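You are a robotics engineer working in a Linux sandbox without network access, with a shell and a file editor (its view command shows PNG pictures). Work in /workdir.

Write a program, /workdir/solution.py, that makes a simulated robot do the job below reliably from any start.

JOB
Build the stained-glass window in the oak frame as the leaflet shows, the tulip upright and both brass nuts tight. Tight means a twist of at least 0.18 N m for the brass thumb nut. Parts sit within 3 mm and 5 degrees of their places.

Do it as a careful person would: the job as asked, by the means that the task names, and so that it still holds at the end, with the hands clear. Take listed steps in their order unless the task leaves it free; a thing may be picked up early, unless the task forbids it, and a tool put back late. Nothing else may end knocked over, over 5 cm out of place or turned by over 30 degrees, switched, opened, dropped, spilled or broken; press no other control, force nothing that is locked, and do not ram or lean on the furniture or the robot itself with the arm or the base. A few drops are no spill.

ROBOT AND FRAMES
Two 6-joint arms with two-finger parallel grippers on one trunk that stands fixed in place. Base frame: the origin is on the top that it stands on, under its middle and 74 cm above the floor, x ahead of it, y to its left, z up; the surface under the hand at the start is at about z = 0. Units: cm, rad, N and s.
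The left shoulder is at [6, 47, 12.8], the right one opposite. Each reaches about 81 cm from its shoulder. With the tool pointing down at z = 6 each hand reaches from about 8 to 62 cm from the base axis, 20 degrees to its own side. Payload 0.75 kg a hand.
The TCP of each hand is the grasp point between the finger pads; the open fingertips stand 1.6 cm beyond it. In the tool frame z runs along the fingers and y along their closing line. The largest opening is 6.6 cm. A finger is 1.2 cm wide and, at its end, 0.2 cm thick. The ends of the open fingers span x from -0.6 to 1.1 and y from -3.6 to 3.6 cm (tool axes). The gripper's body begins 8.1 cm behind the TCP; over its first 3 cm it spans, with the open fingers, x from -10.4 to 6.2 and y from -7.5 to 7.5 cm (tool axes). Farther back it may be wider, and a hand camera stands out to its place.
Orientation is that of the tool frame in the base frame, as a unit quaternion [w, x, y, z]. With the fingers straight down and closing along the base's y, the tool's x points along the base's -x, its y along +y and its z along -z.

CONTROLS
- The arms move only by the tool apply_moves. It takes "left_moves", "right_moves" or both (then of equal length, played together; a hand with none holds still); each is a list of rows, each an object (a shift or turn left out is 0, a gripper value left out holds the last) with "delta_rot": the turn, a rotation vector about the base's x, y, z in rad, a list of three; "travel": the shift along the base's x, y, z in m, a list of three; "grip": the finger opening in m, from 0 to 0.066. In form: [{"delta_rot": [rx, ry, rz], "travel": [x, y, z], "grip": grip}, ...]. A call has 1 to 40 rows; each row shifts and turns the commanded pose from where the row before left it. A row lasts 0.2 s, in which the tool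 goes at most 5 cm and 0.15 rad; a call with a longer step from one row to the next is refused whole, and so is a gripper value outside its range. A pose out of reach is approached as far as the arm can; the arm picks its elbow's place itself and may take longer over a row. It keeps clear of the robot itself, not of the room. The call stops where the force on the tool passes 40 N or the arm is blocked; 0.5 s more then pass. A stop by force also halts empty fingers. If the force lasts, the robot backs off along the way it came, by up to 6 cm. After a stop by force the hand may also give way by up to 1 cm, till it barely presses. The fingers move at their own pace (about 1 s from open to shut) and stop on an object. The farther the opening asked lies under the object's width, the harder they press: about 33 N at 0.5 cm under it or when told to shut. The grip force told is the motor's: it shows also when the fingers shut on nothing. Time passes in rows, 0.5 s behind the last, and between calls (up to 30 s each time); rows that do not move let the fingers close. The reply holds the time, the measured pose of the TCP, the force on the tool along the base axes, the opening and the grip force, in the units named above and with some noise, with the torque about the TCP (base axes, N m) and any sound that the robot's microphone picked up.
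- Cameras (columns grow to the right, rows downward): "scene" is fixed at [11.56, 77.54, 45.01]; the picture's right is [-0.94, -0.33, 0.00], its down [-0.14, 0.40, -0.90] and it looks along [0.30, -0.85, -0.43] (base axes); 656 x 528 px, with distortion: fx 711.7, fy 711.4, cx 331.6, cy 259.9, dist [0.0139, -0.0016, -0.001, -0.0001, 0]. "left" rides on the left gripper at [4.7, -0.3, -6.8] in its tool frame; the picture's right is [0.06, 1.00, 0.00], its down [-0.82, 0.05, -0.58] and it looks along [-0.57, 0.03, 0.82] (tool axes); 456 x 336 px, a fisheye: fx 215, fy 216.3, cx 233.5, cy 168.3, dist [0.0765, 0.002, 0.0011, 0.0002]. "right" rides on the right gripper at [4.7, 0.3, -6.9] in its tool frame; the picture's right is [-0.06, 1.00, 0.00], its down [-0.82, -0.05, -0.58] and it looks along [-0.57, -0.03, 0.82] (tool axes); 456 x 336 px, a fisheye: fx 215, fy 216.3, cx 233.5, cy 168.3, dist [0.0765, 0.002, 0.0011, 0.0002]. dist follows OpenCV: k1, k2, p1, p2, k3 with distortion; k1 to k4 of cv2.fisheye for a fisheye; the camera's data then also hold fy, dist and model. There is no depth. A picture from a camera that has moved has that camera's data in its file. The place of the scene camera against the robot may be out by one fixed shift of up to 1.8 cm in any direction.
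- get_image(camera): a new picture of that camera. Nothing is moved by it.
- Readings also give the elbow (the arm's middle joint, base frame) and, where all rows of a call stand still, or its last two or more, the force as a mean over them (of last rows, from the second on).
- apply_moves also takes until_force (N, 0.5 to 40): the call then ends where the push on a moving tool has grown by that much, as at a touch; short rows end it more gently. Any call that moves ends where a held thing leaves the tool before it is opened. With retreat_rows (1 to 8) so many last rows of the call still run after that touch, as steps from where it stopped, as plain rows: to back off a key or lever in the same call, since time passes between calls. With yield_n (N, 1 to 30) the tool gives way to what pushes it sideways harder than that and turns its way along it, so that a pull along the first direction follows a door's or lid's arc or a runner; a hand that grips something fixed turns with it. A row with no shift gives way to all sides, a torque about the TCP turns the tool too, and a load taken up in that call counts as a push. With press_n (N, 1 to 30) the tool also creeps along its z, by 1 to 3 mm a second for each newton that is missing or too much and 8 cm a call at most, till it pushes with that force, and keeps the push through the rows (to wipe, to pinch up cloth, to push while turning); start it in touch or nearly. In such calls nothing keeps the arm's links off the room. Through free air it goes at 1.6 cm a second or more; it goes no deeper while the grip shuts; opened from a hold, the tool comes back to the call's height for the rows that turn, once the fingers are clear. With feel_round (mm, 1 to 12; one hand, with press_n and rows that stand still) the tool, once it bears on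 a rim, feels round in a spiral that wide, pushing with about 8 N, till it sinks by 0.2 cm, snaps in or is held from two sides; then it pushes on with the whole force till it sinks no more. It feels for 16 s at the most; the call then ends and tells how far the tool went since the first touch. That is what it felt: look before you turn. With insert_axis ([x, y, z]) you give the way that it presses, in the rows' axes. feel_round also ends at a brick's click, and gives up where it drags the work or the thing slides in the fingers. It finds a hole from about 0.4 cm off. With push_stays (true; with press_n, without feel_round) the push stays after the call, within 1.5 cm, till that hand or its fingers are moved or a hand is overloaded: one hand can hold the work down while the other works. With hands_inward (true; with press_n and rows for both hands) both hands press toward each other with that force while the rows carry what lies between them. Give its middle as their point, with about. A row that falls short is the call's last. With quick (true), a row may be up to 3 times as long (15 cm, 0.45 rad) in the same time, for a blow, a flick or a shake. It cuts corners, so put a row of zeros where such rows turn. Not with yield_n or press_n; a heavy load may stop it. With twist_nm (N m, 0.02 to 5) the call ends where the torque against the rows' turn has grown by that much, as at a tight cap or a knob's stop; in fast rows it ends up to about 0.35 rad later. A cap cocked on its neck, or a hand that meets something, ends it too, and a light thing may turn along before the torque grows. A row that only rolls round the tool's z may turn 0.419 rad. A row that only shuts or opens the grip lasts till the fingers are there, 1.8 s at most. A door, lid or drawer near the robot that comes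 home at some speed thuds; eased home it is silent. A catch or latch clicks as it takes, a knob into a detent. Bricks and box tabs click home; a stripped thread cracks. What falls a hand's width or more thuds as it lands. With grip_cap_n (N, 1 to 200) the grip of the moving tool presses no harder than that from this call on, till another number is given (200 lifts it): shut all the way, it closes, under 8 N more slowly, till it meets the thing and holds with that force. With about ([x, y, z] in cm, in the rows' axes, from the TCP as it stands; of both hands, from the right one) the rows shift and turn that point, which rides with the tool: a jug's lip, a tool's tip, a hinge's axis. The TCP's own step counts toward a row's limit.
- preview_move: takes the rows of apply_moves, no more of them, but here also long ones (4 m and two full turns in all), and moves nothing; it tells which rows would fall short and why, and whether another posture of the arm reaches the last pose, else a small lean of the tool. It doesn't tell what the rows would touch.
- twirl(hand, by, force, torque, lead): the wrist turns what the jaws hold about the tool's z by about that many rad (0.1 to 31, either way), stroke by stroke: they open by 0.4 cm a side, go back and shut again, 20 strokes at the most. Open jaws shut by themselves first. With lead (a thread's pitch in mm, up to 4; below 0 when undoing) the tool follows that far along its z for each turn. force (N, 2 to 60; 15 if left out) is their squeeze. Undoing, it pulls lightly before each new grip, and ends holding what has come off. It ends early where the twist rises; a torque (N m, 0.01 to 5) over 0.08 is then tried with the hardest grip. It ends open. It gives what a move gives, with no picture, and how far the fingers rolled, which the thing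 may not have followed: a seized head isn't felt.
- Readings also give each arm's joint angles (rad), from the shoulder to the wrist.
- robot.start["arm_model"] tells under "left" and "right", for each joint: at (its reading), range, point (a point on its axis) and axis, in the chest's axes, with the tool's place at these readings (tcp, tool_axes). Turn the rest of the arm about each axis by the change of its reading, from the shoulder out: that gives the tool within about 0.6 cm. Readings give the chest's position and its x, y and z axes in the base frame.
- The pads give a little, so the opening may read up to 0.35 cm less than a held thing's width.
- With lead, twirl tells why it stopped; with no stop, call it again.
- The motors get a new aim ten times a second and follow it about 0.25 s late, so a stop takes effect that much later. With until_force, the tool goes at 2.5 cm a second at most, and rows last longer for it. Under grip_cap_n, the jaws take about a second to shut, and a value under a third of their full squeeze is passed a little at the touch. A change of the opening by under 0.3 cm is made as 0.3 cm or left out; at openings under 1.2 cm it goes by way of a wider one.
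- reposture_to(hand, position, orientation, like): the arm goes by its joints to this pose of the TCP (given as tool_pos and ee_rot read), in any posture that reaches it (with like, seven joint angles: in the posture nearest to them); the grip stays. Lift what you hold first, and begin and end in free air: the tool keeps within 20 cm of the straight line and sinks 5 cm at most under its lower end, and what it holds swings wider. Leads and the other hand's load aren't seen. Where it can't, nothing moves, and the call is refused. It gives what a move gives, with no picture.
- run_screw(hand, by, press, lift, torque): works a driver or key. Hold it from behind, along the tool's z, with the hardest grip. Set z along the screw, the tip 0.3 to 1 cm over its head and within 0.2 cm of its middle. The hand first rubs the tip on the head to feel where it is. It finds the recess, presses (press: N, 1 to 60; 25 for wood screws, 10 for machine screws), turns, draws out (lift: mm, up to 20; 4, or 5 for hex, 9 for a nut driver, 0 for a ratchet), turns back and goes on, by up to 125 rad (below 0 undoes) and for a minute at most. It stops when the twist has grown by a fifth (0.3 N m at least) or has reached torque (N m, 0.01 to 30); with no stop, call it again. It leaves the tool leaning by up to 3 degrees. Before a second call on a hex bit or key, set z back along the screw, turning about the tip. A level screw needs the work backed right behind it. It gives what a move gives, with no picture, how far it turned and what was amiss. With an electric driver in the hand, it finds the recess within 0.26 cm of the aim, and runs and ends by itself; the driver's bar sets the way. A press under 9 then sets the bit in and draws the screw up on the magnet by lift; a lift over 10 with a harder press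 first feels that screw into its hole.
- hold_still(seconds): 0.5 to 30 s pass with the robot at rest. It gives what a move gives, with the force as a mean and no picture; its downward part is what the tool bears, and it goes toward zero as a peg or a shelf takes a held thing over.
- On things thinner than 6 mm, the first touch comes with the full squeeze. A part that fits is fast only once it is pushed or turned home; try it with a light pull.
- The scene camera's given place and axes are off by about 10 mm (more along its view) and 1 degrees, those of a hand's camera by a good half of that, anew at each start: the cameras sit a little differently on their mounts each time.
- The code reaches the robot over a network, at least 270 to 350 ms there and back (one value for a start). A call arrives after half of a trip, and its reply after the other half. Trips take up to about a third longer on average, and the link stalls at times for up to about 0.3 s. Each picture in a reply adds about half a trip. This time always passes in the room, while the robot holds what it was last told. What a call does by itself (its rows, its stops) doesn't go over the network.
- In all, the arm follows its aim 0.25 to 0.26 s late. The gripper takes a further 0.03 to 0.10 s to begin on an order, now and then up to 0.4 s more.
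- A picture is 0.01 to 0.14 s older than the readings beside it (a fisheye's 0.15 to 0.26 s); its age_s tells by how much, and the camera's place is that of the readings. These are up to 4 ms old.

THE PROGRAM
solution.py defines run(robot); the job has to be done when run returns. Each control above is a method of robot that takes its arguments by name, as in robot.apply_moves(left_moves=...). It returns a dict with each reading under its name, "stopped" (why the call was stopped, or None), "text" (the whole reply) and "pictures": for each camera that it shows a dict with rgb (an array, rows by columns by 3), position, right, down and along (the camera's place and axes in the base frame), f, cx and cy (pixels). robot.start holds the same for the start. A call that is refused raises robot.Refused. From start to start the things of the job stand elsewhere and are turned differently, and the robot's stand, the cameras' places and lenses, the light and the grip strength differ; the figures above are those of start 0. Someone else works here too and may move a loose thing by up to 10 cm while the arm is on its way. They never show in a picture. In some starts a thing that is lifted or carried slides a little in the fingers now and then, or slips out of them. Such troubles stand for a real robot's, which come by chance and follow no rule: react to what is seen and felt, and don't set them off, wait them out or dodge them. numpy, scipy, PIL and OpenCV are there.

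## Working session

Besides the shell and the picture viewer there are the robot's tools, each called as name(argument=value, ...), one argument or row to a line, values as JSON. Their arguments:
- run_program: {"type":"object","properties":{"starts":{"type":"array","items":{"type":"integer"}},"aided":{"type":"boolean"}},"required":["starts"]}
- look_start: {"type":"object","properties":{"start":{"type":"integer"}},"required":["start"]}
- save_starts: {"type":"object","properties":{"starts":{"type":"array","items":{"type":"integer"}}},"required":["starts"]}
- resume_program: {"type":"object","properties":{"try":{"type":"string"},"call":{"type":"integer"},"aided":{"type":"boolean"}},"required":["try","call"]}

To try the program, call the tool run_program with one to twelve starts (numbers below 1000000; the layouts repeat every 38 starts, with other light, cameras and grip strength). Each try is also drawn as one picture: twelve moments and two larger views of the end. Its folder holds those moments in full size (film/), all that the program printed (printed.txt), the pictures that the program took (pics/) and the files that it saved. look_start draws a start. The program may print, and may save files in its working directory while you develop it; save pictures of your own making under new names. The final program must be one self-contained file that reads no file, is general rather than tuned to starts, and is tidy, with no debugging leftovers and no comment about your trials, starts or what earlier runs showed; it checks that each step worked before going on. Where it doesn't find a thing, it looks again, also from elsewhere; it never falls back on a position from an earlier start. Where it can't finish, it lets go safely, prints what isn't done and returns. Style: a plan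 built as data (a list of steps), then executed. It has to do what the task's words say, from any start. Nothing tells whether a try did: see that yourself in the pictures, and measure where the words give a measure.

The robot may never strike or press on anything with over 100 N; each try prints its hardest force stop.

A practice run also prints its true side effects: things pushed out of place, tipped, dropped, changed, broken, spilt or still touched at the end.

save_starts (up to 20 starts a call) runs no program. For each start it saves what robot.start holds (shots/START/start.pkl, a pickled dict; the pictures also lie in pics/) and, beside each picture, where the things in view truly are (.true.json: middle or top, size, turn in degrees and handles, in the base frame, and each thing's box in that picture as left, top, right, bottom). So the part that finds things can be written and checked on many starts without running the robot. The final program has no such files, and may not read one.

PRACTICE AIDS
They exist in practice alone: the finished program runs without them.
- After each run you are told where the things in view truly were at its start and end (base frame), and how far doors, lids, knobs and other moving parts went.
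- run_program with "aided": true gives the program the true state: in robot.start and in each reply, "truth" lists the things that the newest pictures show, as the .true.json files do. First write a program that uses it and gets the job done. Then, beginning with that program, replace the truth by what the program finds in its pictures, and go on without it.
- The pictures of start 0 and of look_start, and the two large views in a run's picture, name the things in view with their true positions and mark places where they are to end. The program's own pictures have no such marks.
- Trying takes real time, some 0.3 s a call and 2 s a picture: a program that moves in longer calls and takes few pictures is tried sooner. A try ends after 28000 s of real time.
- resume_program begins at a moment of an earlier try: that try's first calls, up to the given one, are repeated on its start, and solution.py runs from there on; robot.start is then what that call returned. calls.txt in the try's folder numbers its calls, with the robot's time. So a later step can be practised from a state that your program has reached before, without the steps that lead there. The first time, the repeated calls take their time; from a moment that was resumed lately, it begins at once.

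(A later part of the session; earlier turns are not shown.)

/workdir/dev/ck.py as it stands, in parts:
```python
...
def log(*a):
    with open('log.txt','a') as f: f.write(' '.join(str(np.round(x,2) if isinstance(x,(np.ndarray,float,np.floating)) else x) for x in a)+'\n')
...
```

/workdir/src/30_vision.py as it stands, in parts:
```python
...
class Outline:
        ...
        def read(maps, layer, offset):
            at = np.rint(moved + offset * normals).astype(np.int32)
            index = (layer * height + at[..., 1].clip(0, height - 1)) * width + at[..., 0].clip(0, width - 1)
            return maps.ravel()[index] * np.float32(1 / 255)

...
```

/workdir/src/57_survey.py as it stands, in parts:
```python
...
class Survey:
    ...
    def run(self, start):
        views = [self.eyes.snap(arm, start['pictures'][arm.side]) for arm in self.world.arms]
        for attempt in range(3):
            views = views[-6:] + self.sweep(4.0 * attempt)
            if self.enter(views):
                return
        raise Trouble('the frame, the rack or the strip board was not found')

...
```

View /workdir/tmp/s.png

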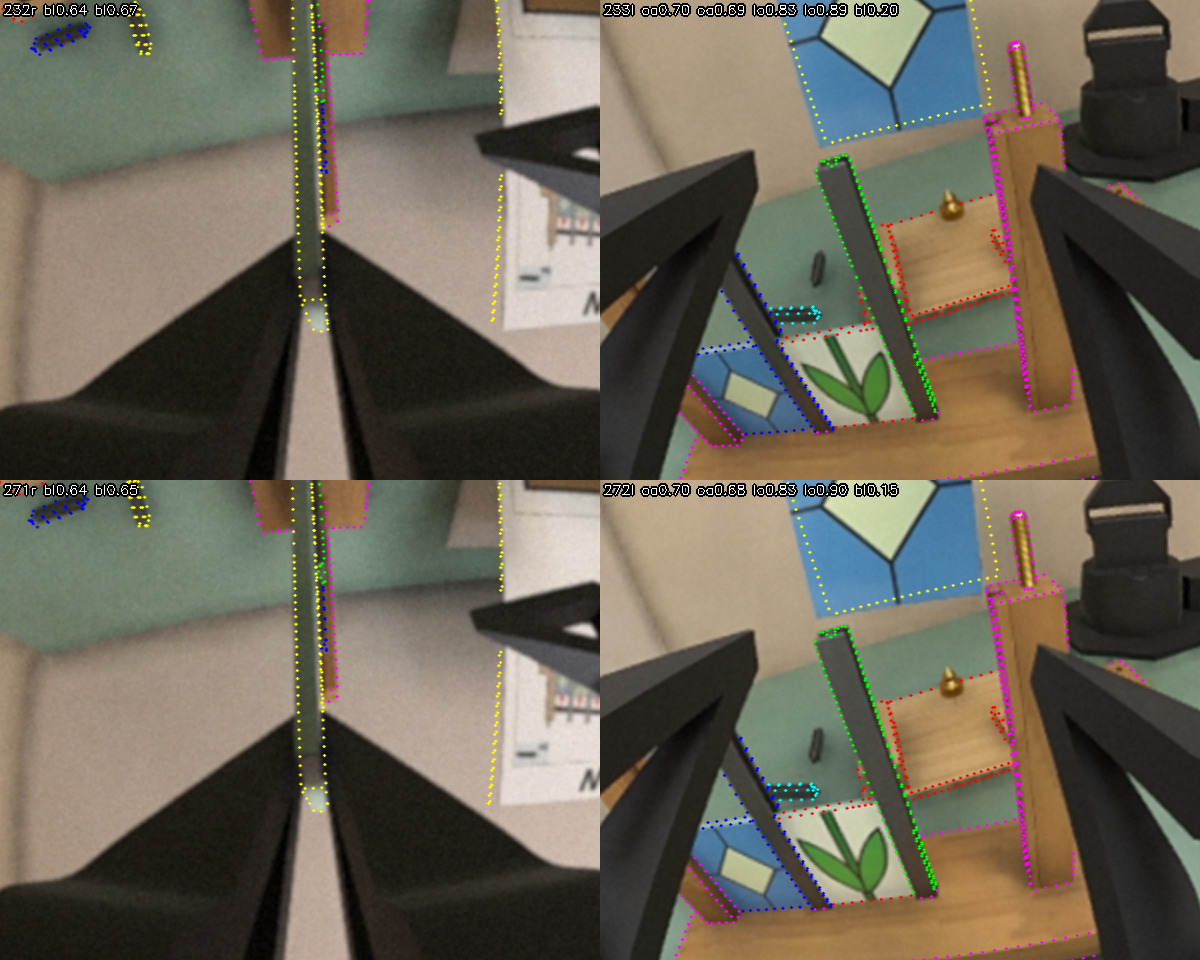

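```bash
cd /workdir/runs; cat > ../dev/sm.py <<'E'
"""sm.py run... : per step summary of a log"""
import sys,re,glob
for d in sys.argv[1:]:
  for dd in sorted(glob.glob('/workdir/runs/'+d+'*')):
    L=open(dd+'/log.txt').read().split('\nSTEP ')[1:];out=[]
    for s in L:
        k=s.split()[0];ck=re.findall(r'CK (\d+) .* t=(\d+)',s);n=len(re.findall(r'\n    at ',s));h=s.count('HANDOVER');tr=s.count('TROUBLE')
        w='!'*len(re.findall('watch False',s))
        out.append(f"{k}:{n}"+'h'*h+'p'*s.count('PUTDOWN')+'T'*tr+w+'S'*s.count('SOUND'))
    print(dd[-8:],' '.join(out))
E
python3 ../dev/sm.py 020; awk '/^STEP 2/,/^STEP 3/' 020_start380/log.txt | grep -v '    at' | cut -c1-150 | head -50
```

```text
start380 0:8 1:116 2:8h 3:16 4:17hhT 5:9! 6:13 7:8! 8:9 9:8 10:11 11:12 12:8 13:7
start383 0:9 1:110 2:8! 3:10 4:10 5:9! 6:16! 7:17! 8:7 9:9 10:14 11:14 12:9 13:7
start384 0:27 1:55 2:9h 3:11 4:12 5:17T 6:5h 7:0TTTTTTTT
start386 0:24 1:22 2:20hhh! 3:11h! 4:12h! 5:18! 6:16! 7:8! 8:8h 9:11h 10:8h 11:5 12:15 13:0TTTTTTTT
start389 0:6 1:5 2:25! 3:25h 4:748hpTTTTTTTT
start392 0:85 1:32 2:758TTTTTT 3:21hhh! 4:9h 5:27 6:283TTT!!!! 7:87! 8:75 9:103 10:9hh 11:5 12:10T!! 13:63
start393 0:13 1:9 2:20h 3:301hTTTTTTTT!
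start399 0:6 1:15 2:11! 3:22h 4:7hS 5:7! 6:11! 7:78! 8:8 9:8 10:9h 11:31 12:31 13:35!
start401 0:160T 1:27 2:16h! 3:8h 4:19h! 5:7! 6:37! 7:13h! 8:14h 9:7h 10:18h 11:16TT 12:8TTTTTTTT!
start406 0:15 1:29 2:10hhh 3:12 4:9 5:6 6:15 7:8hpTT! 8:9! 9:15 10:9 11:68T 12:7T 13:13
start411 0:12 1:21 2:7S 3:11hhh! 4:13hhh 5:9! 6:118T!! 7:9h! 8:8 9:8hhh 10:29h 11:5 12:7TTTTTTTT
start413 0:5 1:36 2:9hhh! 3:13h! 4:10hhh! 5:15! 6:14! 7:16p! 8:11h 9:8hhhhT 10:9h 11:26 12:8 13:13TTTTT
STEP 2 blue pane
CK 203 2 t=522 cpu=26
  pic 203 r  oa0.87 lo0.72 lo0.75 lo0.73
  reach 204 blue pane [19.39 31.96  4.6 ] left w 0.4 open 2.4 cost 16.8 askew [0. 0. 0.] misses 0
    TRUTH 209 crank [29.2 52.5  3. ] 0.0 0
  pic 209 l  pa0.79 bl0.56
  pic 211 l  pa0.77 bl0.59
  shut 213 0.31 lean 45 [-0.1   0.    0.06 -0.    0.33 -0.  ]
    held-err 215 [-0.58  0.48  0.05] tilt 0 0
  hold 215 0.31 [-0.07  0.   -0.19  0.   -0.37  0.27]
 HANDOVER 215
  pic 215 l  bl0.64 bl0.64
    held-err 218 [-0.42  0.28  0.05] tilt 53 53
  hold 218 0.31 [-0.09  0.   -0.22  0.06 -0.23  0.17]
  reach 218 blue pane [39.47 19.19 27.78] right w 0.4 open 2.4 cost 14.77 askew [0. 0. 0.] misses 0
  pic 218 l  bl0.57 bl0.51
    held-err 223 [-0.44  0.25  0.08] tilt 53 53
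  pic 223 r  bl0.59
    held-err 225 [-0.4   0.23  0.02] tilt 53 53
  pic 225 r  bl0.60
  shut 227 0.31 lean 69 [-0.04  0.    0.03  0.    0.17  0.  ]
    held-err 230 [-0.39  0.16 -0.07] tilt 53 53
  hold 230 0.31 [ 0.05 -0.01 -0.06 -0.16  1.1   0.21]
CK 230 (2, 'held') t=600 cpu=29
  pic 230 r  bl0.56 bl0.57
    held-err 235 [-0.13  0.01  0.01] tilt 1 0
  hold 235 0.31 [   0.09   -0.     -0.09  -62.76   -0.3  -167.61]
  pic 235 r  bl0.51 bl0.38
    held-err 236 [-0.14  0.    0.02] tilt 1 0
 over 236 release 7.0 watch True lean 21 frame-err [-0.26  0.13]
  pic 236 l  oa0.76 lo0.69 lo0.60 bl0.85
    held-err 238 [-0.19  0.2   0.03] tilt 1 0
  hold 238 0.31 [   0.1     0.     -0.09  -62.65   -0.09 -167.72]
  pic 238 r  bl0.49 bl0.49
    held-err 239 [-0.19  0.21  0.03] tilt 1 0
  pic 239 l  oa0.76 lo0.70 lo0.63 bl0.84
    TRUTH 249 blue pane [36.6 -6.8  7.2] 88.0 0
  pic 249 l 
   try blue  [-6.44  0.    3.36] 0.24
   try blue  [-6.44  0.    3.96] 0.19
   try blue  [-6.44  0.    4.56] 0.18
   try blue  [-6.44  0.    5.16] 0.17
   try blue  [-6.44  0.    5.76] 0.11
   try blue  [-6.44  0.    6.36] 0.14
   try blue  [-6.44  0.    6.96] 0.12
   try blue  [-6.44  0.    7.56] 0.12
   try blue  [-6.44  0.    8.16] 0.15
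   try blue  [-6.44  0.    8.76] 0.14
   try blue  [-6.44  0.    9.36] 0.13
   try blue  [-6.44  0.    9.96] 0.14
```

```bash
cd /workdir/runs; awk '/^STEP 1/,/^STEP 2/' 020_start380/log.txt | cut -c1-120 | sed -n '1,48p'; echo; awk '/^STEP 1/,/^STEP 2/' 020_start380/log.txt | cut -c1-120 | tail -22
```

```text
STEP 1 long strip
CK 54 1 t=156 cpu=20
  pic 54 r  oa0.90 lo0.91
  reach 55 long strip [ 47.58 -19.77  10.  ] right w 0.9 open 2.9 cost 3.57 askew [0. 0. 0.] misses 0
  pic 60 r  st0.87 lo0.79
  pic 62 r  st0.87 lo0.80
  shut 65 0.82 lean 30 [-0.08  0.   -0.03 -0.    0.22  0.  ]
    held-err 67 [ 0.04  0.04 -0.12] tilt 0 0
  hold 67 0.82 [-0.11 -0.01 -0.    0.19  0.44  0.85]
CK 67 (1, 'held') t=190 cpu=21
  pic 67 r  lo0.77
    held-err 70 [-0.06 -0.01 -0.13] tilt 0 1
  hold 70 0.82 [  -0.34   -0.01    0.13  -90.35   -0.54 -153.75]
  pic 70 r  lo0.65 lo0.69
    held-err 71 [-0.08 -0.11 -0.12] tilt 0 1
 over 71 release 0.0 watch True lean 30 frame-err [-0.25  0.17]
  pic 71 l  oa0.77 lo0.74 lo0.65
    at 72 -0.0 [-0.12 -0.12] z [3.07 3.06] F [ 8.74 10.82  2.18]
    held-err 73 [-0.35  0.25 -0.06] tilt 1 0
  hold 73 0.82 [  -0.33   -0.01    0.1   -89.44   -0.61 -154.17]
  pic 73 r  lo0.70 lo0.49
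    held-err 74 [-0.36  0.26 -0.04] tilt 1 0
  pic 74 l  oa0.78 lo0.75 lo0.65
    at 75 -0.11 [0.09 0.09] z [2.99 2.98] F [7.03 8.9  0.88]
    at 76 0.13 [-0.02 -0.03] z [3.09 3.09] F [7.4  9.05 2.43]
    at 77 0.03 [-0.02 -0.02] z [2.86 2.86] F [8.09 9.75 2.06]
    at 78 0.22 [-0.05 -0.05] z [2.57 2.58] F [7.05 8.12 6.17]
    at 79 0.14 [0.01 0.01] z [3.23 3.23] F [-7.   -8.45 -5.02]
    at 80 -0.07 [0.11 0.11] z [2.72 2.71] F [ 9.   10.79  2.  ]
    at 81 -0.09 [-0.01 -0.02] z [3.1 3.1] F [7.74 9.05 2.51]
    at 82 -0.06 [-0.  0.] z [2.77 2.77] F [ 8.09 10.06  2.11]
    at 83 0.29 [-0.16 -0.16] z [2.57 2.59] F [7.01 8.01 5.79]
    at 84 0.13 [-0.02 -0.02] z [3.19 3.2 ] F [-5.06 -6.21 -3.88]
    at 85 -0.12 [-0.03 -0.03] z [2.93 2.92] F [8.05 9.96 2.03]
    at 86 -0.05 [-0.08 -0.08] z [2.76 2.75] F [ 8.6  10.3   2.03]
    at 87 0.31 [-0.08 -0.08] z [2.56 2.58] F [7.51 8.83 5.4 ]
    at 88 0.14 [-0.06 -0.06] z [3.35 3.36] F [-6.81 -8.79 -5.21]
    at 89 0.08 [0.26 0.26] z [2.92 2.91] F [ 8.7  10.64  1.9 ]
    at 90 -0.01 [0.19 0.2 ] z [2.77 2.76] F [ 8.63 10.82  1.96]
    at 91 0.12 [0.14 0.15] z [2.86 2.87] F [ 8.92 11.4   2.15]
    at 92 -0.02 [-0.14 -0.14] z [2.99 3.  ] F [ 9.18 10.86  2.09]
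    at 93 0.31 [-0.1  -0.11] z [2.55 2.56] F [-0.57 -1.44  4.75]
    at 94 0.18 [-0.06 -0.06] z [3.51 3.51] F [-6.45 -8.05 -5.13]
    at 95 -0.33 [0.06 0.06] z [3.22 3.21] F [ 8.55 10.53  2.31]
    held-err 96 [-0.26  0.49 -0.13] tilt 2 1
  hold 96 0.82 [  -0.34   -0.01    0.09  -89.64   -0.68 -154.14]
  pic 96 r  lo0.53 lo0.60
    held-err 97 [-0.27  0.46 -0.11] tilt 2 1

  stroke 774 left lean 0 h 0.45 turned 179.81 False [(20.7, -65.0), (21.2, 66.0)]
  stroke 778 left lean 0 h 0.4 turned 179.81 False [(20.7, -65.0), (21.2, 66.0)]
  pic 779 l  oa0.73 lo0.00 lo0.00 to0.84
  stroke 783 left lean 0 h 0.35 turned 179.65 False [(20.7, -65.0), (21.0, -114.0)]
  stroke 787 left lean 0 h 0.3 turned 180.01 False [(20.7, -65.0), (21.0, -114.0)]
  stroke 791 left lean 0 h 0.25 turned 179.84 False [(20.7, -65.0), (21.0, -114.0)]
  pic 792 l  oa0.76 lo0.00 lo0.00 to0.85
  stroke 796 left lean 0 h 0.2 turned 179.91 False [(20.7, -65.0), (20.9, 66.0)]
  stroke 800 left lean 0 h 0.15 turned 179.84 False [(20.7, -65.0), (20.9, 66.0)]
  stroke 804 left lean 0 h 0.1 turned 179.92 False [(20.7, -65.0), (20.9, 66.0)]
  pic 805 l  oa0.77 lo0.00 lo0.00 to0.83
  stroke 809 left lean 1 h 0.05 turned 179.35 False [(20.7, -65.0), (20.7, -114.0)]
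  STOP 812 stopped in row 5 (left hand): the torque grew by the amount asked; the commanded pose is now the measured one
  stroke 813 left lean 0 h 0.0 turned 15.99 True [(20.7, -65.0), (20.7, -114.0)]
  STOP 816 stopped in row 7 (left hand): the torque grew by the amount asked; the commanded pose is now the measured one
  stroke 817 left lean 0 h 0 turned 23.85 True [(20.7, -65.0), (20.7, -114.0)]
  pic 819 l 
   try brass [10.5   0.   20.68] 0.59
   try brass [10.5   0.   21.28] 0.56
 located 820 [-0.04  0.    0.14  0.08 -0.15  0.09]
  pic 820 r  oa0.83 lo0.81 lo0.65 to0.58
END 14 ['4@328:a pose is out of reach']
```

```bash
cd /workdir && ls && wc -l src/*.py && cat src/10_geometry.py src/20_shapes.py src/25_arm.py
```

```text
dev
pics
runs
shots
solution.py
src
src_old6
start0
tmp
    98 src/10_geometry.py
   193 src/20_shapes.py
    79 src/25_arm.py
   305 src/30_vision.py
    90 src/35_kinds.py
   171 src/40_world.py
   119 src/45_clear.py
   122 src/50_motion.py
   270 src/55_eyes.py
   145 src/57_survey.py
   239 src/60_plan.py
   362 src/70_work.py
   118 src/90_run.py
  2311 total
"""Builds the stained-glass window with two arms and their hand cameras.

Every thing is a model of convex solids whose edges are fitted to the pictures. One Kalman filter
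keeps the things' poses together with the arms' own errors, so that a held part is known against
the frame far better than the readings tell. Units are cm, rad and N; a pose is a 4 x 4 matrix and
a twist is (shift, rotation vector).
"""
import contextlib
import functools
import itertools
from collections import namedtuple

import cv2
import numpy as np
from scipy.linalg import block_diag
from scipy.optimize import linear_sum_assignment
from scipy.spatial import ConvexHull
from scipy.spatial.transform import Rotation

cv2.setNumThreads(1)
RANDOM = np.random.default_rng(1)
DEG = np.pi / 180
X, Y, Z = np.eye(3)


class Trouble(Exception):
    """A step did not work out."""


# ---------------------------------------------------------------- geometry

def pose(axes=np.eye(3), at=(0, 0, 0)):
    result = np.eye(4)
    result[:3, :3], result[:3, 3] = axes, at
    return result


def shift(x=0.0, y=0.0, z=0.0):
    return pose(at=(x, y, z))


def turn(axis, angle):
    return pose(cv2.Rodrigues(np.asarray(axis, float) * angle)[0])


def poses(axes, at):
    """Many poses, from rows of axes and of places."""
    result = np.tile(np.eye(4), (len(at), 1, 1))
    result[:, :3, :3], result[:, :3, 3] = axes, at
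    return result


def invert(a):
    result = a.copy()
    result[..., :3, :3] = a[..., :3, :3].swapaxes(-1, -2)
    result[..., :3, 3:] = -result[..., :3, :3] @ a[..., :3, 3:]
    return result


def carry(a, points):
    """Points moved by a pose; by many poses, a row of points for each."""
    return points @ a[..., :3, :3].swapaxes(-1, -2) + (a[:3, 3] if a.ndim == 2 else a[:, None, :3, 3])


def twisted(twist):
    return pose(turn(twist[3:], 1.0)[:3, :3], twist[:3])


def twist_of(a):
    return np.r_[a[:3, 3], Rotation.from_matrix(a[:3, :3]).as_rotvec()]


def adjoint(a):
    """Maps a twist in the frame `a` to the frame that `a` is given in."""
    result = np.zeros((6, 6))
    result[:3, :3] = result[3:, 3:] = a[:3, :3]
    result[:3, 3:] = np.cross(a[:3, 3], a[:3, :3].T).T
    return result


def blend(a, b, share):
    """The pose at that share of the straight way from a to b."""
    spin = twist_of(b @ invert(a))[3:]
    return pose(turn(spin, share)[:3, :3] @ a[:3, :3], a[:3, 3] + share * (b[:3, 3] - a[:3, 3]))


def norm(vectors):
    return np.sqrt(np.einsum('...i,...i', vectors, vectors))


def unit(vectors):
    vectors = np.asarray(vectors, float)
    return vectors / (norm(vectors)[..., None] + 1e-12)


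def spread(*sigmas):
    """Covariance of a twist from its six deviations, in cm and degrees."""
    return np.diag((np.array(sigmas, float) * [1, 1, 1, DEG, DEG, DEG]) ** 2)


# ---------------------------------------------------------------- shapes

TABLE, OAK, PLY, LEAD, BRASS, BLACK, PAPER, GLASS, STAINED, ANY = range(10)
Solid = namedtuple('Solid', 'corners material face_material round', defaults=(None, False))


def box(xs, ys, zs, material, face_material=None):
    """A box between these bounds; one number stands for plus and minus that."""
    spans = [(-s, s) if np.isscalar(s) else s for s in (xs, ys, zs)]
    return Solid(np.array(list(itertools.product(*spans)), float), material, face_material)


def lathe(rings, material, x=0.0, sides=20):
    """A round solid through rings of (radius, height)."""
    angles = np.arange(sides) * 2 * np.pi / sides
    corners = [(x + r * np.cos(a), r * np.sin(a), z) for r, z in rings for a in angles]
    return Solid(np.array(corners), material, None, True)


def mirrored(solids, axis):
    return solids + [s._replace(corners=s.corners * (1 - 2 * axis)) for s in solids]


class Shape:
    """A union of convex solids, with points along its edges for fitting it and for keeping clear of it."""

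    def __init__(self, solids, step=0.15):
        planes, paint, self.first, edges = [], [], [], []
        for solid in solids:
            hull = ConvexHull(solid.corners)
            own = np.unique(hull.equations.round(6) + 0.0, axis=0)
            self.first.append(len(planes))
            planes += list(own)
            faced = solid.face_material is not None
            paint += [solid.face_material if faced and abs(p[1]) > 0.9 else solid.material for p in own]
            for i, neighbours in enumerate(hull.neighbors):
                for k, j in enumerate(neighbours):
                    sides = hull.equations[[i, j], :3]
                    if i < j and sides[0] @ sides[1] < 0.9999:
                        edges.append((solid.corners[np.delete(hull.simplices[i], k)], sides, solid.round))
        self.solids, self.planes, self.paint = solids, np.array(planes, np.float32), np.array(paint)
        self.corners = np.unique(np.concatenate([s.corners for s in solids]), axis=0)
        self.bounds = np.array([self.corners.min(0), self.corners.max(0)])
        self.middle, self.half = self.bounds.mean(0), np.ptp(self.bounds, axis=0) / 2
        self._sample(edges, step)
        self.rim = np.r_[self.corners, self.points[self.spacing >= 4 * step]]

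    def _sample(self, edges, step):
        rows = []
        for number, ((a, b), sides, is_round) in enumerate(edges):
            count = max(1, round(norm(b - a) / step))
            k = np.arange(count)
            away = np.abs(k - count // 2)
            level = np.where(away == 0, 2 * count, away & -away)
            fixed = np.r_[unit(b - a), sides.ravel(), number, is_round, sides[0] @ sides[1] > 0.85]
            rows.append(np.c_[a + ((k + 0.5) / count)[:, None] * (b - a), np.tile(fixed, (count, 1)), level])
        rows = np.concatenate(rows)
        filled = sum((self.distance(rows[:, :3] + 0.01 * (i * rows[:, 6:9] + j * rows[:, 9:12])) < -1e-4).astype(int)
                     for i, j in ((1, -1), (-1, 1), (1, 1)))
        rows = rows[np.where(rows[:, 13] > 0, filled < 3, filled % 2 == 0) | (rows[:, 14] > 0) & (filled < 3)]
        self.points, self.tangents, self.sides = rows[:, :3], rows[:, 3:6], rows[:, 6:12].reshape(-1, 2, 3)
        self.edge, self.soft, self.spacing = rows[:, 12].astype(int), rows[:, 14] > 0, rows[:, 15] * step

    def rough_distance(self, points):
        return norm(np.maximum(np.abs(points - self.middle) - self.half, 0))

    def distance(self, points):
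        """How far points lie outside it; near an edge somewhat less than that."""
        heights = self.planes[:, :3] @ points.T.astype(np.float32) + self.planes[:, 3:]
        return np.min([part.max(0) for part in np.split(heights, self.first[1:])], 0)

    def gaps(self, points, cap, radii=0.0):
        """For each row of points, or of balls, the least distance from it, up to `cap`."""
        rough = self.rough_distance(points)
        near = rough - radii < cap
        if near.any():
            rough[near] = np.maximum(self.distance(points[near]), np.where(rough[near] > 0, rough[near], -np.inf))
        return np.minimum((rough - radii).min(1), cap)

    def overlap(self, place, others):
        """The share of its edges that lie inside other shapes."""
        points = carry(place, self.rim)
        return sum(np.mean(shape.distance(carry(invert(at), points)) < -0.12) for shape, at in others)

    def cast(self, origin, rays, depth):
        """For the rays that meet it nearer than `depth`: their indices, depths and planes."""
        ends = (self.bounds - origin)[:, None] / np.where(np.abs(rays) < 1e-9, 1e-9, rays)
        near, far = ends.min(0).max(1), ends.max(0).min(1)
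        which = np.flatnonzero((near < far) & (far > 0) & (near < depth))
        if not len(which):
            return which, which, which
        slope = self.planes[:, :3] @ rays[which].T.astype(np.float32)
        slope[slope == 0] = 1e-9
        cut = -(self.planes[:, :3] @ origin + self.planes[:, 3]).astype(np.float32)[:, None] / slope
        inward = np.where(slope < 0, cut, -np.inf)
        enter = np.maximum.reduceat(inward, self.first)
        leave = np.minimum.reduceat(np.where(slope > 0, cut, np.inf), self.first)
        hit = np.where((enter < leave) & (enter > 0), enter, np.inf).min(0)
        met = hit < depth[which]
        return which[met], hit[met], (inward[:, met] == hit[met]).argmax(0)


BASE_TOP, POST_TOP, STUD_TOP = 3.36, 19.28, 21.9
SOCKET_U, SOCKET_FLOOR, STUD_U = 3.22, 0.8, 10.5
PANE_WIDTH, PANE_HEIGHT, LONG_LENGTH, WEB, HEART = 6.0, 7.6, 18.4, 0.3, 0.6
RAIL_HEIGHT, RAIL_LIP, BOARD_TOP = 1.4, 0.5, 0.8
RACK_PLACES = tuple(itertools.product((-4.3, 4.3), (-8.5, 0.0, 8.5)))
HOLDER_PLACES = ((-5.22, 10.26), (0.7, 10.26))
FINGERTIP, WIDEST = 1.6, 6.6


def frame_solids():
    """The oak frame: x runs along the window, y across it."""
    base, post = (0.53, BASE_TOP), (BASE_TOP, POST_TOP)
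    half = [box((SOCKET_U + 0.63, 13.03), 0.46, base, OAK), box((9.53, 11.43), 1.075, post, OAK),
            *mirrored([box((9.1, 9.53), (0.27, 1.075), post, OAK)], Y),
            lathe([(0.275, POST_TOP), (0.275, STUD_TOP - 0.15), (0.15, STUD_TOP)], BRASS, STUD_U, 12)]
    return [box(13.5, 4.8, (0, base[0]), BLACK), box(SOCKET_U - 0.63, 0.46, base, OAK),
            *mirrored([box(13.03, (0.46, 4.3), base, OAK)], Y), *mirrored(half, X)]


def long_solids():
    """A long strip, from its foot up; the grooves open along x."""
    return [box(WEB / 2, 0.3, (0, LONG_LENGTH), LEAD), *mirrored([box(0.6, (0.3, 0.45), (0, LONG_LENGTH), LEAD)], Y)]


def short_solids():
    """A short strip about its middle, along x; the grooves open along z."""
    return [box(2.51, 0.3, HEART / 2, LEAD), *mirrored([box(2.51, (0.3, 0.45), 0.6, LEAD)], Y),
            *mirrored([box((2.51, 3.0), 0.185, HEART / 2, LEAD)], X)]


def pane_solids():
    return [box(PANE_WIDTH / 2, 0.2, (0, PANE_HEIGHT), GLASS, ANY)]


def rail_solids():
    """The top rail, from the face that rests on the posts."""
    return [box(11.8, 1.2, (0, RAIL_HEIGHT), OAK), *mirrored([box(8.78, (0.57, 1.2), (-RAIL_LIP, 0), OAK)], Y),
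            *mirrored([lathe([(0.373, -0.012), (0.373, RAIL_HEIGHT + 0.012)], BLACK, STUD_U, 12)], X)]


def nut_solids():
    return [lathe([(1.28, 0), (1.28, 1.22)], BRASS), lathe([(0.79, 1.22), (0.4, 1.75)], BRASS, sides=12),
            lathe([(0.4, 1.75), (0.75, 2.05), (0.08, 3.0)], BRASS, sides=12)]


def rack_solids():
    """The pane rack: three slots along x."""
    ribs = [box(7.65, (row + side * 0.25, row + side * 1.03), (BOARD_TOP, 2.0), PLY)
            for _, row in RACK_PLACES[:3] for side in (-1, 1)]
    return [box(8.0, 11.0, (0, BOARD_TOP), PLY)] + ribs


def board_solids():
    """The strip board with the block that holds the long strips."""
    ribs = [box((-6.0, -1.05), (y - 0.19, y + 0.19), (BOARD_TOP, 2.0), PLY) for y in (-10.03, -5.52, -1.01)]
    return [box(8.0, 12.5, (0, BOARD_TOP), PLY), box((-7.52, 2.98), (8.52, 12.0), (BOARD_TOP, 3.8), PLY)] + ribs


def leaflet_solids():
    """The leaflet leans back from its foot at -y."""
    side = ((-9.6, 0), (-9.3, 0), (9.4, 26.5), (9.7, 26.3))
    return [Solid(np.array([(x, y, z) for x in (-21, 21) for y, z in side], float), PAPER)]


def finger_solids(opening):
    """The two fingers in the tool's axes: for each the blade and its root."""
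    tip = [(x, y, 1.53) for x in (-0.145, 0.86) for y in (0.06, 0.23)]
    waist = [(x, y, -2.47) for x in (-1.56, 1.65) for y in (0.44, 2.02)]
    root = [(x, y, z) for x, z, inner in ((-3.1, -6.8, 0.85), (3.1, -6.8, 0.5), (2.9, -3.9, 0.4)) for y in (inner, 2.9)]
    return mirrored([Solid(np.array(part) + Y * opening / 2, BLACK) for part in (tip + waist, waist + root)], Y)


@functools.lru_cache(40)
def finger_shape(opening):
    return Shape(finger_solids(opening))


@functools.lru_cache(40)
def hand_shape(opening):
    """The whole gripper, its body a little too large, for keeping clear."""
    tip = [(x, y, FINGERTIP) for x in (-0.3, 0.97) for y in (0.0, 0.25)]
    waist = [(x, y, -2.5) for x in (-1.9, 1.9) for y in (0.25, 2.1)]
    root = [(x, y, z) for x, z in ((-3.2, -7), (3.2, -7), (3.1, -3.9), (-2.9, -4.4)) for y in (0.35, 3.0)]
    fingers = [Solid(np.array(part) + Y * opening / 2, BLACK) for part in (tip + waist, waist + root)]
    bracket = ((-10.2, -8.6), (-11.5, -11.4), (-7.5, -15.5), (-3.5, -17.5), (-3.5, -12.5), (-7.5, -8.9))
    return Shape(mirrored(fingers, Y) + [
        box(3.4, 7.8, (-10.3, -6.7), BLACK), box((3.4, 6.5), 1.6, (-9.6, -6.4), BLACK),
        box((-4.1, 3.0), 3.5, (-17.5, -10.3), BLACK),
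        Solid(np.array([(x, y, z) for x, z in bracket for y in (-3.3, 3.3)]), BLACK)], 0.5)


# ---------------------------------------------------------------- the arms' geometry

SHOULDERS = {'left': np.array([6.0, 47.0, 12.79]), 'right': np.array([6.0, -47.0, 12.79])}
UPPER_ARM, ELBOW_ANGLE, FOREARM, HAND = 30.594, 0.1974, 30.0, 19.98
JOINT_AXES = (2, 1, 1, 2, 1, 2)
JOINT_PLACES = np.array([(0, 0, 0), (0, 0, 0), (UPPER_ARM * np.sin(ELBOW_ANGLE), 0, UPPER_ARM * np.cos(ELBOW_ANGLE)),
                         (0, 0, FOREARM), (0, 0, 0), (0, 0, HAND)])
WAIST, UPPER, FORE, ROLL, WRIST, TOOL = range(6)
LINK_WEIGHTS = ((UPPER, (1, 0, 17), 8.8), (FORE, (0, 0, 15), 7.8), (TOOL, (-1, 0, -12), 8.8))
SAG = np.array([0.0, 2.4, 2.0, 19.0, 7.0, 0.0]) * 1e-3
FRICTION, LOAD_FRICTION = np.array([2.2, 4.0, 5.2, 2.7, 2.1, 2.2]) * 1e-3, np.array([0, 1.2, 0, 0, 0, 0]) * 1e-3


def joint_limits(side):
    """The range that is used; toward the middle the waist ends where the arm would meet the trunk."""
    waist = (-1.31, 0.9) if side == 'left' else (-0.9, 1.31)
    return np.array([waist, (-1.3, 1.18), (0.36, 2.8), (-2.98, 2.98), (0.25, 2.14), (-2.98, 2.98)]).T


def link_poses(side, joints):
    """The six links' poses for rows of joint angles; the last is the tool's."""
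    joints = np.atleast_2d(joints)
    steps = np.tile(np.eye(4), (6, len(joints), 1, 1))
    for step, axis, angles, place in zip(steps, JOINT_AXES, joints.T, JOINT_PLACES):
        i, j = (axis + 1) % 3, (axis + 2) % 3
        step[:, i, i] = step[:, j, j] = np.cos(angles)
        step[:, j, i], step[:, i, j], step[:, :3, 3] = np.sin(angles), -np.sin(angles), place
    steps[0, :, :3, 3] = SHOULDERS[side]
    return np.stack(list(itertools.accumulate(steps, np.matmul)), 1)


def tool_pose(side, joints):
    return link_poses(side, joints)[0, TOOL]


def solve_joints(side, tools):
    """Joint angles for tool poses, elbow up and wrist bent forward; they may lie beyond the limits."""
    wrist = tools[..., :3, 3] - HAND * tools[..., :3, 2] - SHOULDERS[side]
    waist, out = np.arctan2(wrist[..., 1], wrist[..., 0]), np.hypot(wrist[..., 0], wrist[..., 1])
    bend = np.arccos(np.clip((norm(wrist) ** 2 - UPPER_ARM ** 2 - FOREARM ** 2) / (2 * UPPER_ARM * FOREARM), -1, 1))
    lean = np.arctan2(out, wrist[..., 2]) - np.arctan2(FOREARM * np.sin(bend), UPPER_ARM + FOREARM * np.cos(bend))
    cw, sw, cp, sp = np.cos(waist), np.sin(waist), np.cos(lean + bend), np.sin(lean + bend)
    forearm = np.stack([cw * cp, sw * cp, -sp, -sw, cw, 0 * cw, cw * sp, sw * sp, cp], -1).reshape(*cw.shape, 3, 3)
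    rest = forearm @ tools[..., :3, :3]
    return np.stack([waist, lean - ELBOW_ANGLE, bend + ELBOW_ANGLE, np.arctan2(rest[..., 1, 2], rest[..., 0, 2]),
                     np.arccos(rest[..., 2, 2].clip(-1, 1)), np.arctan2(rest[..., 2, 1], -rest[..., 2, 0])], -1)


def joint_room(side, joints):
    """How far the joints are from their nearest limit."""
    low, high = joint_limits(side)
    return np.minimum(joints - low, high - joints).min(-1)


def joint_twists(links):
    """The twist, in the base frame, that each joint gives the tool per rad."""
    axes = np.array([link[:3, axis] for link, axis in zip(links, JOINT_AXES)])
    return np.c_[np.cross(links[:, :3, 3], axes), axes].T


def slackness(side, joints):
    """For rows of joint angles: how far each joint sags behind its command, and how far friction holds it back."""
    links, torque = link_poses(side, joints), np.zeros(np.atleast_2d(joints).shape)
    for link, centre, weight in LINK_WEIGHTS:
        at = carry(links[:, link], np.array([centre], float))[:, 0]
        for joint in range(link + 1):
            torque[:, joint] += weight * np.cross(links[:, joint, :3, JOINT_AXES[joint]], at - links[:, joint, :3, 3])[:, 2] / 100
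    return SAG * torque, FRICTION + LOAD_FRICTION * np.abs(torque)


def tool_reading(side, reply):
    return pose(Rotation.from_quat(np.roll(reply[side + '_ee_rot'], -1)).as_matrix(), reply[side + '_tool_pos'])


def camera_pose(picture):
    left, _, right = np.linalg.svd(np.array([picture['right'], picture['down'], picture['along']]).T)
    return pose(left @ right, picture['position'])
```

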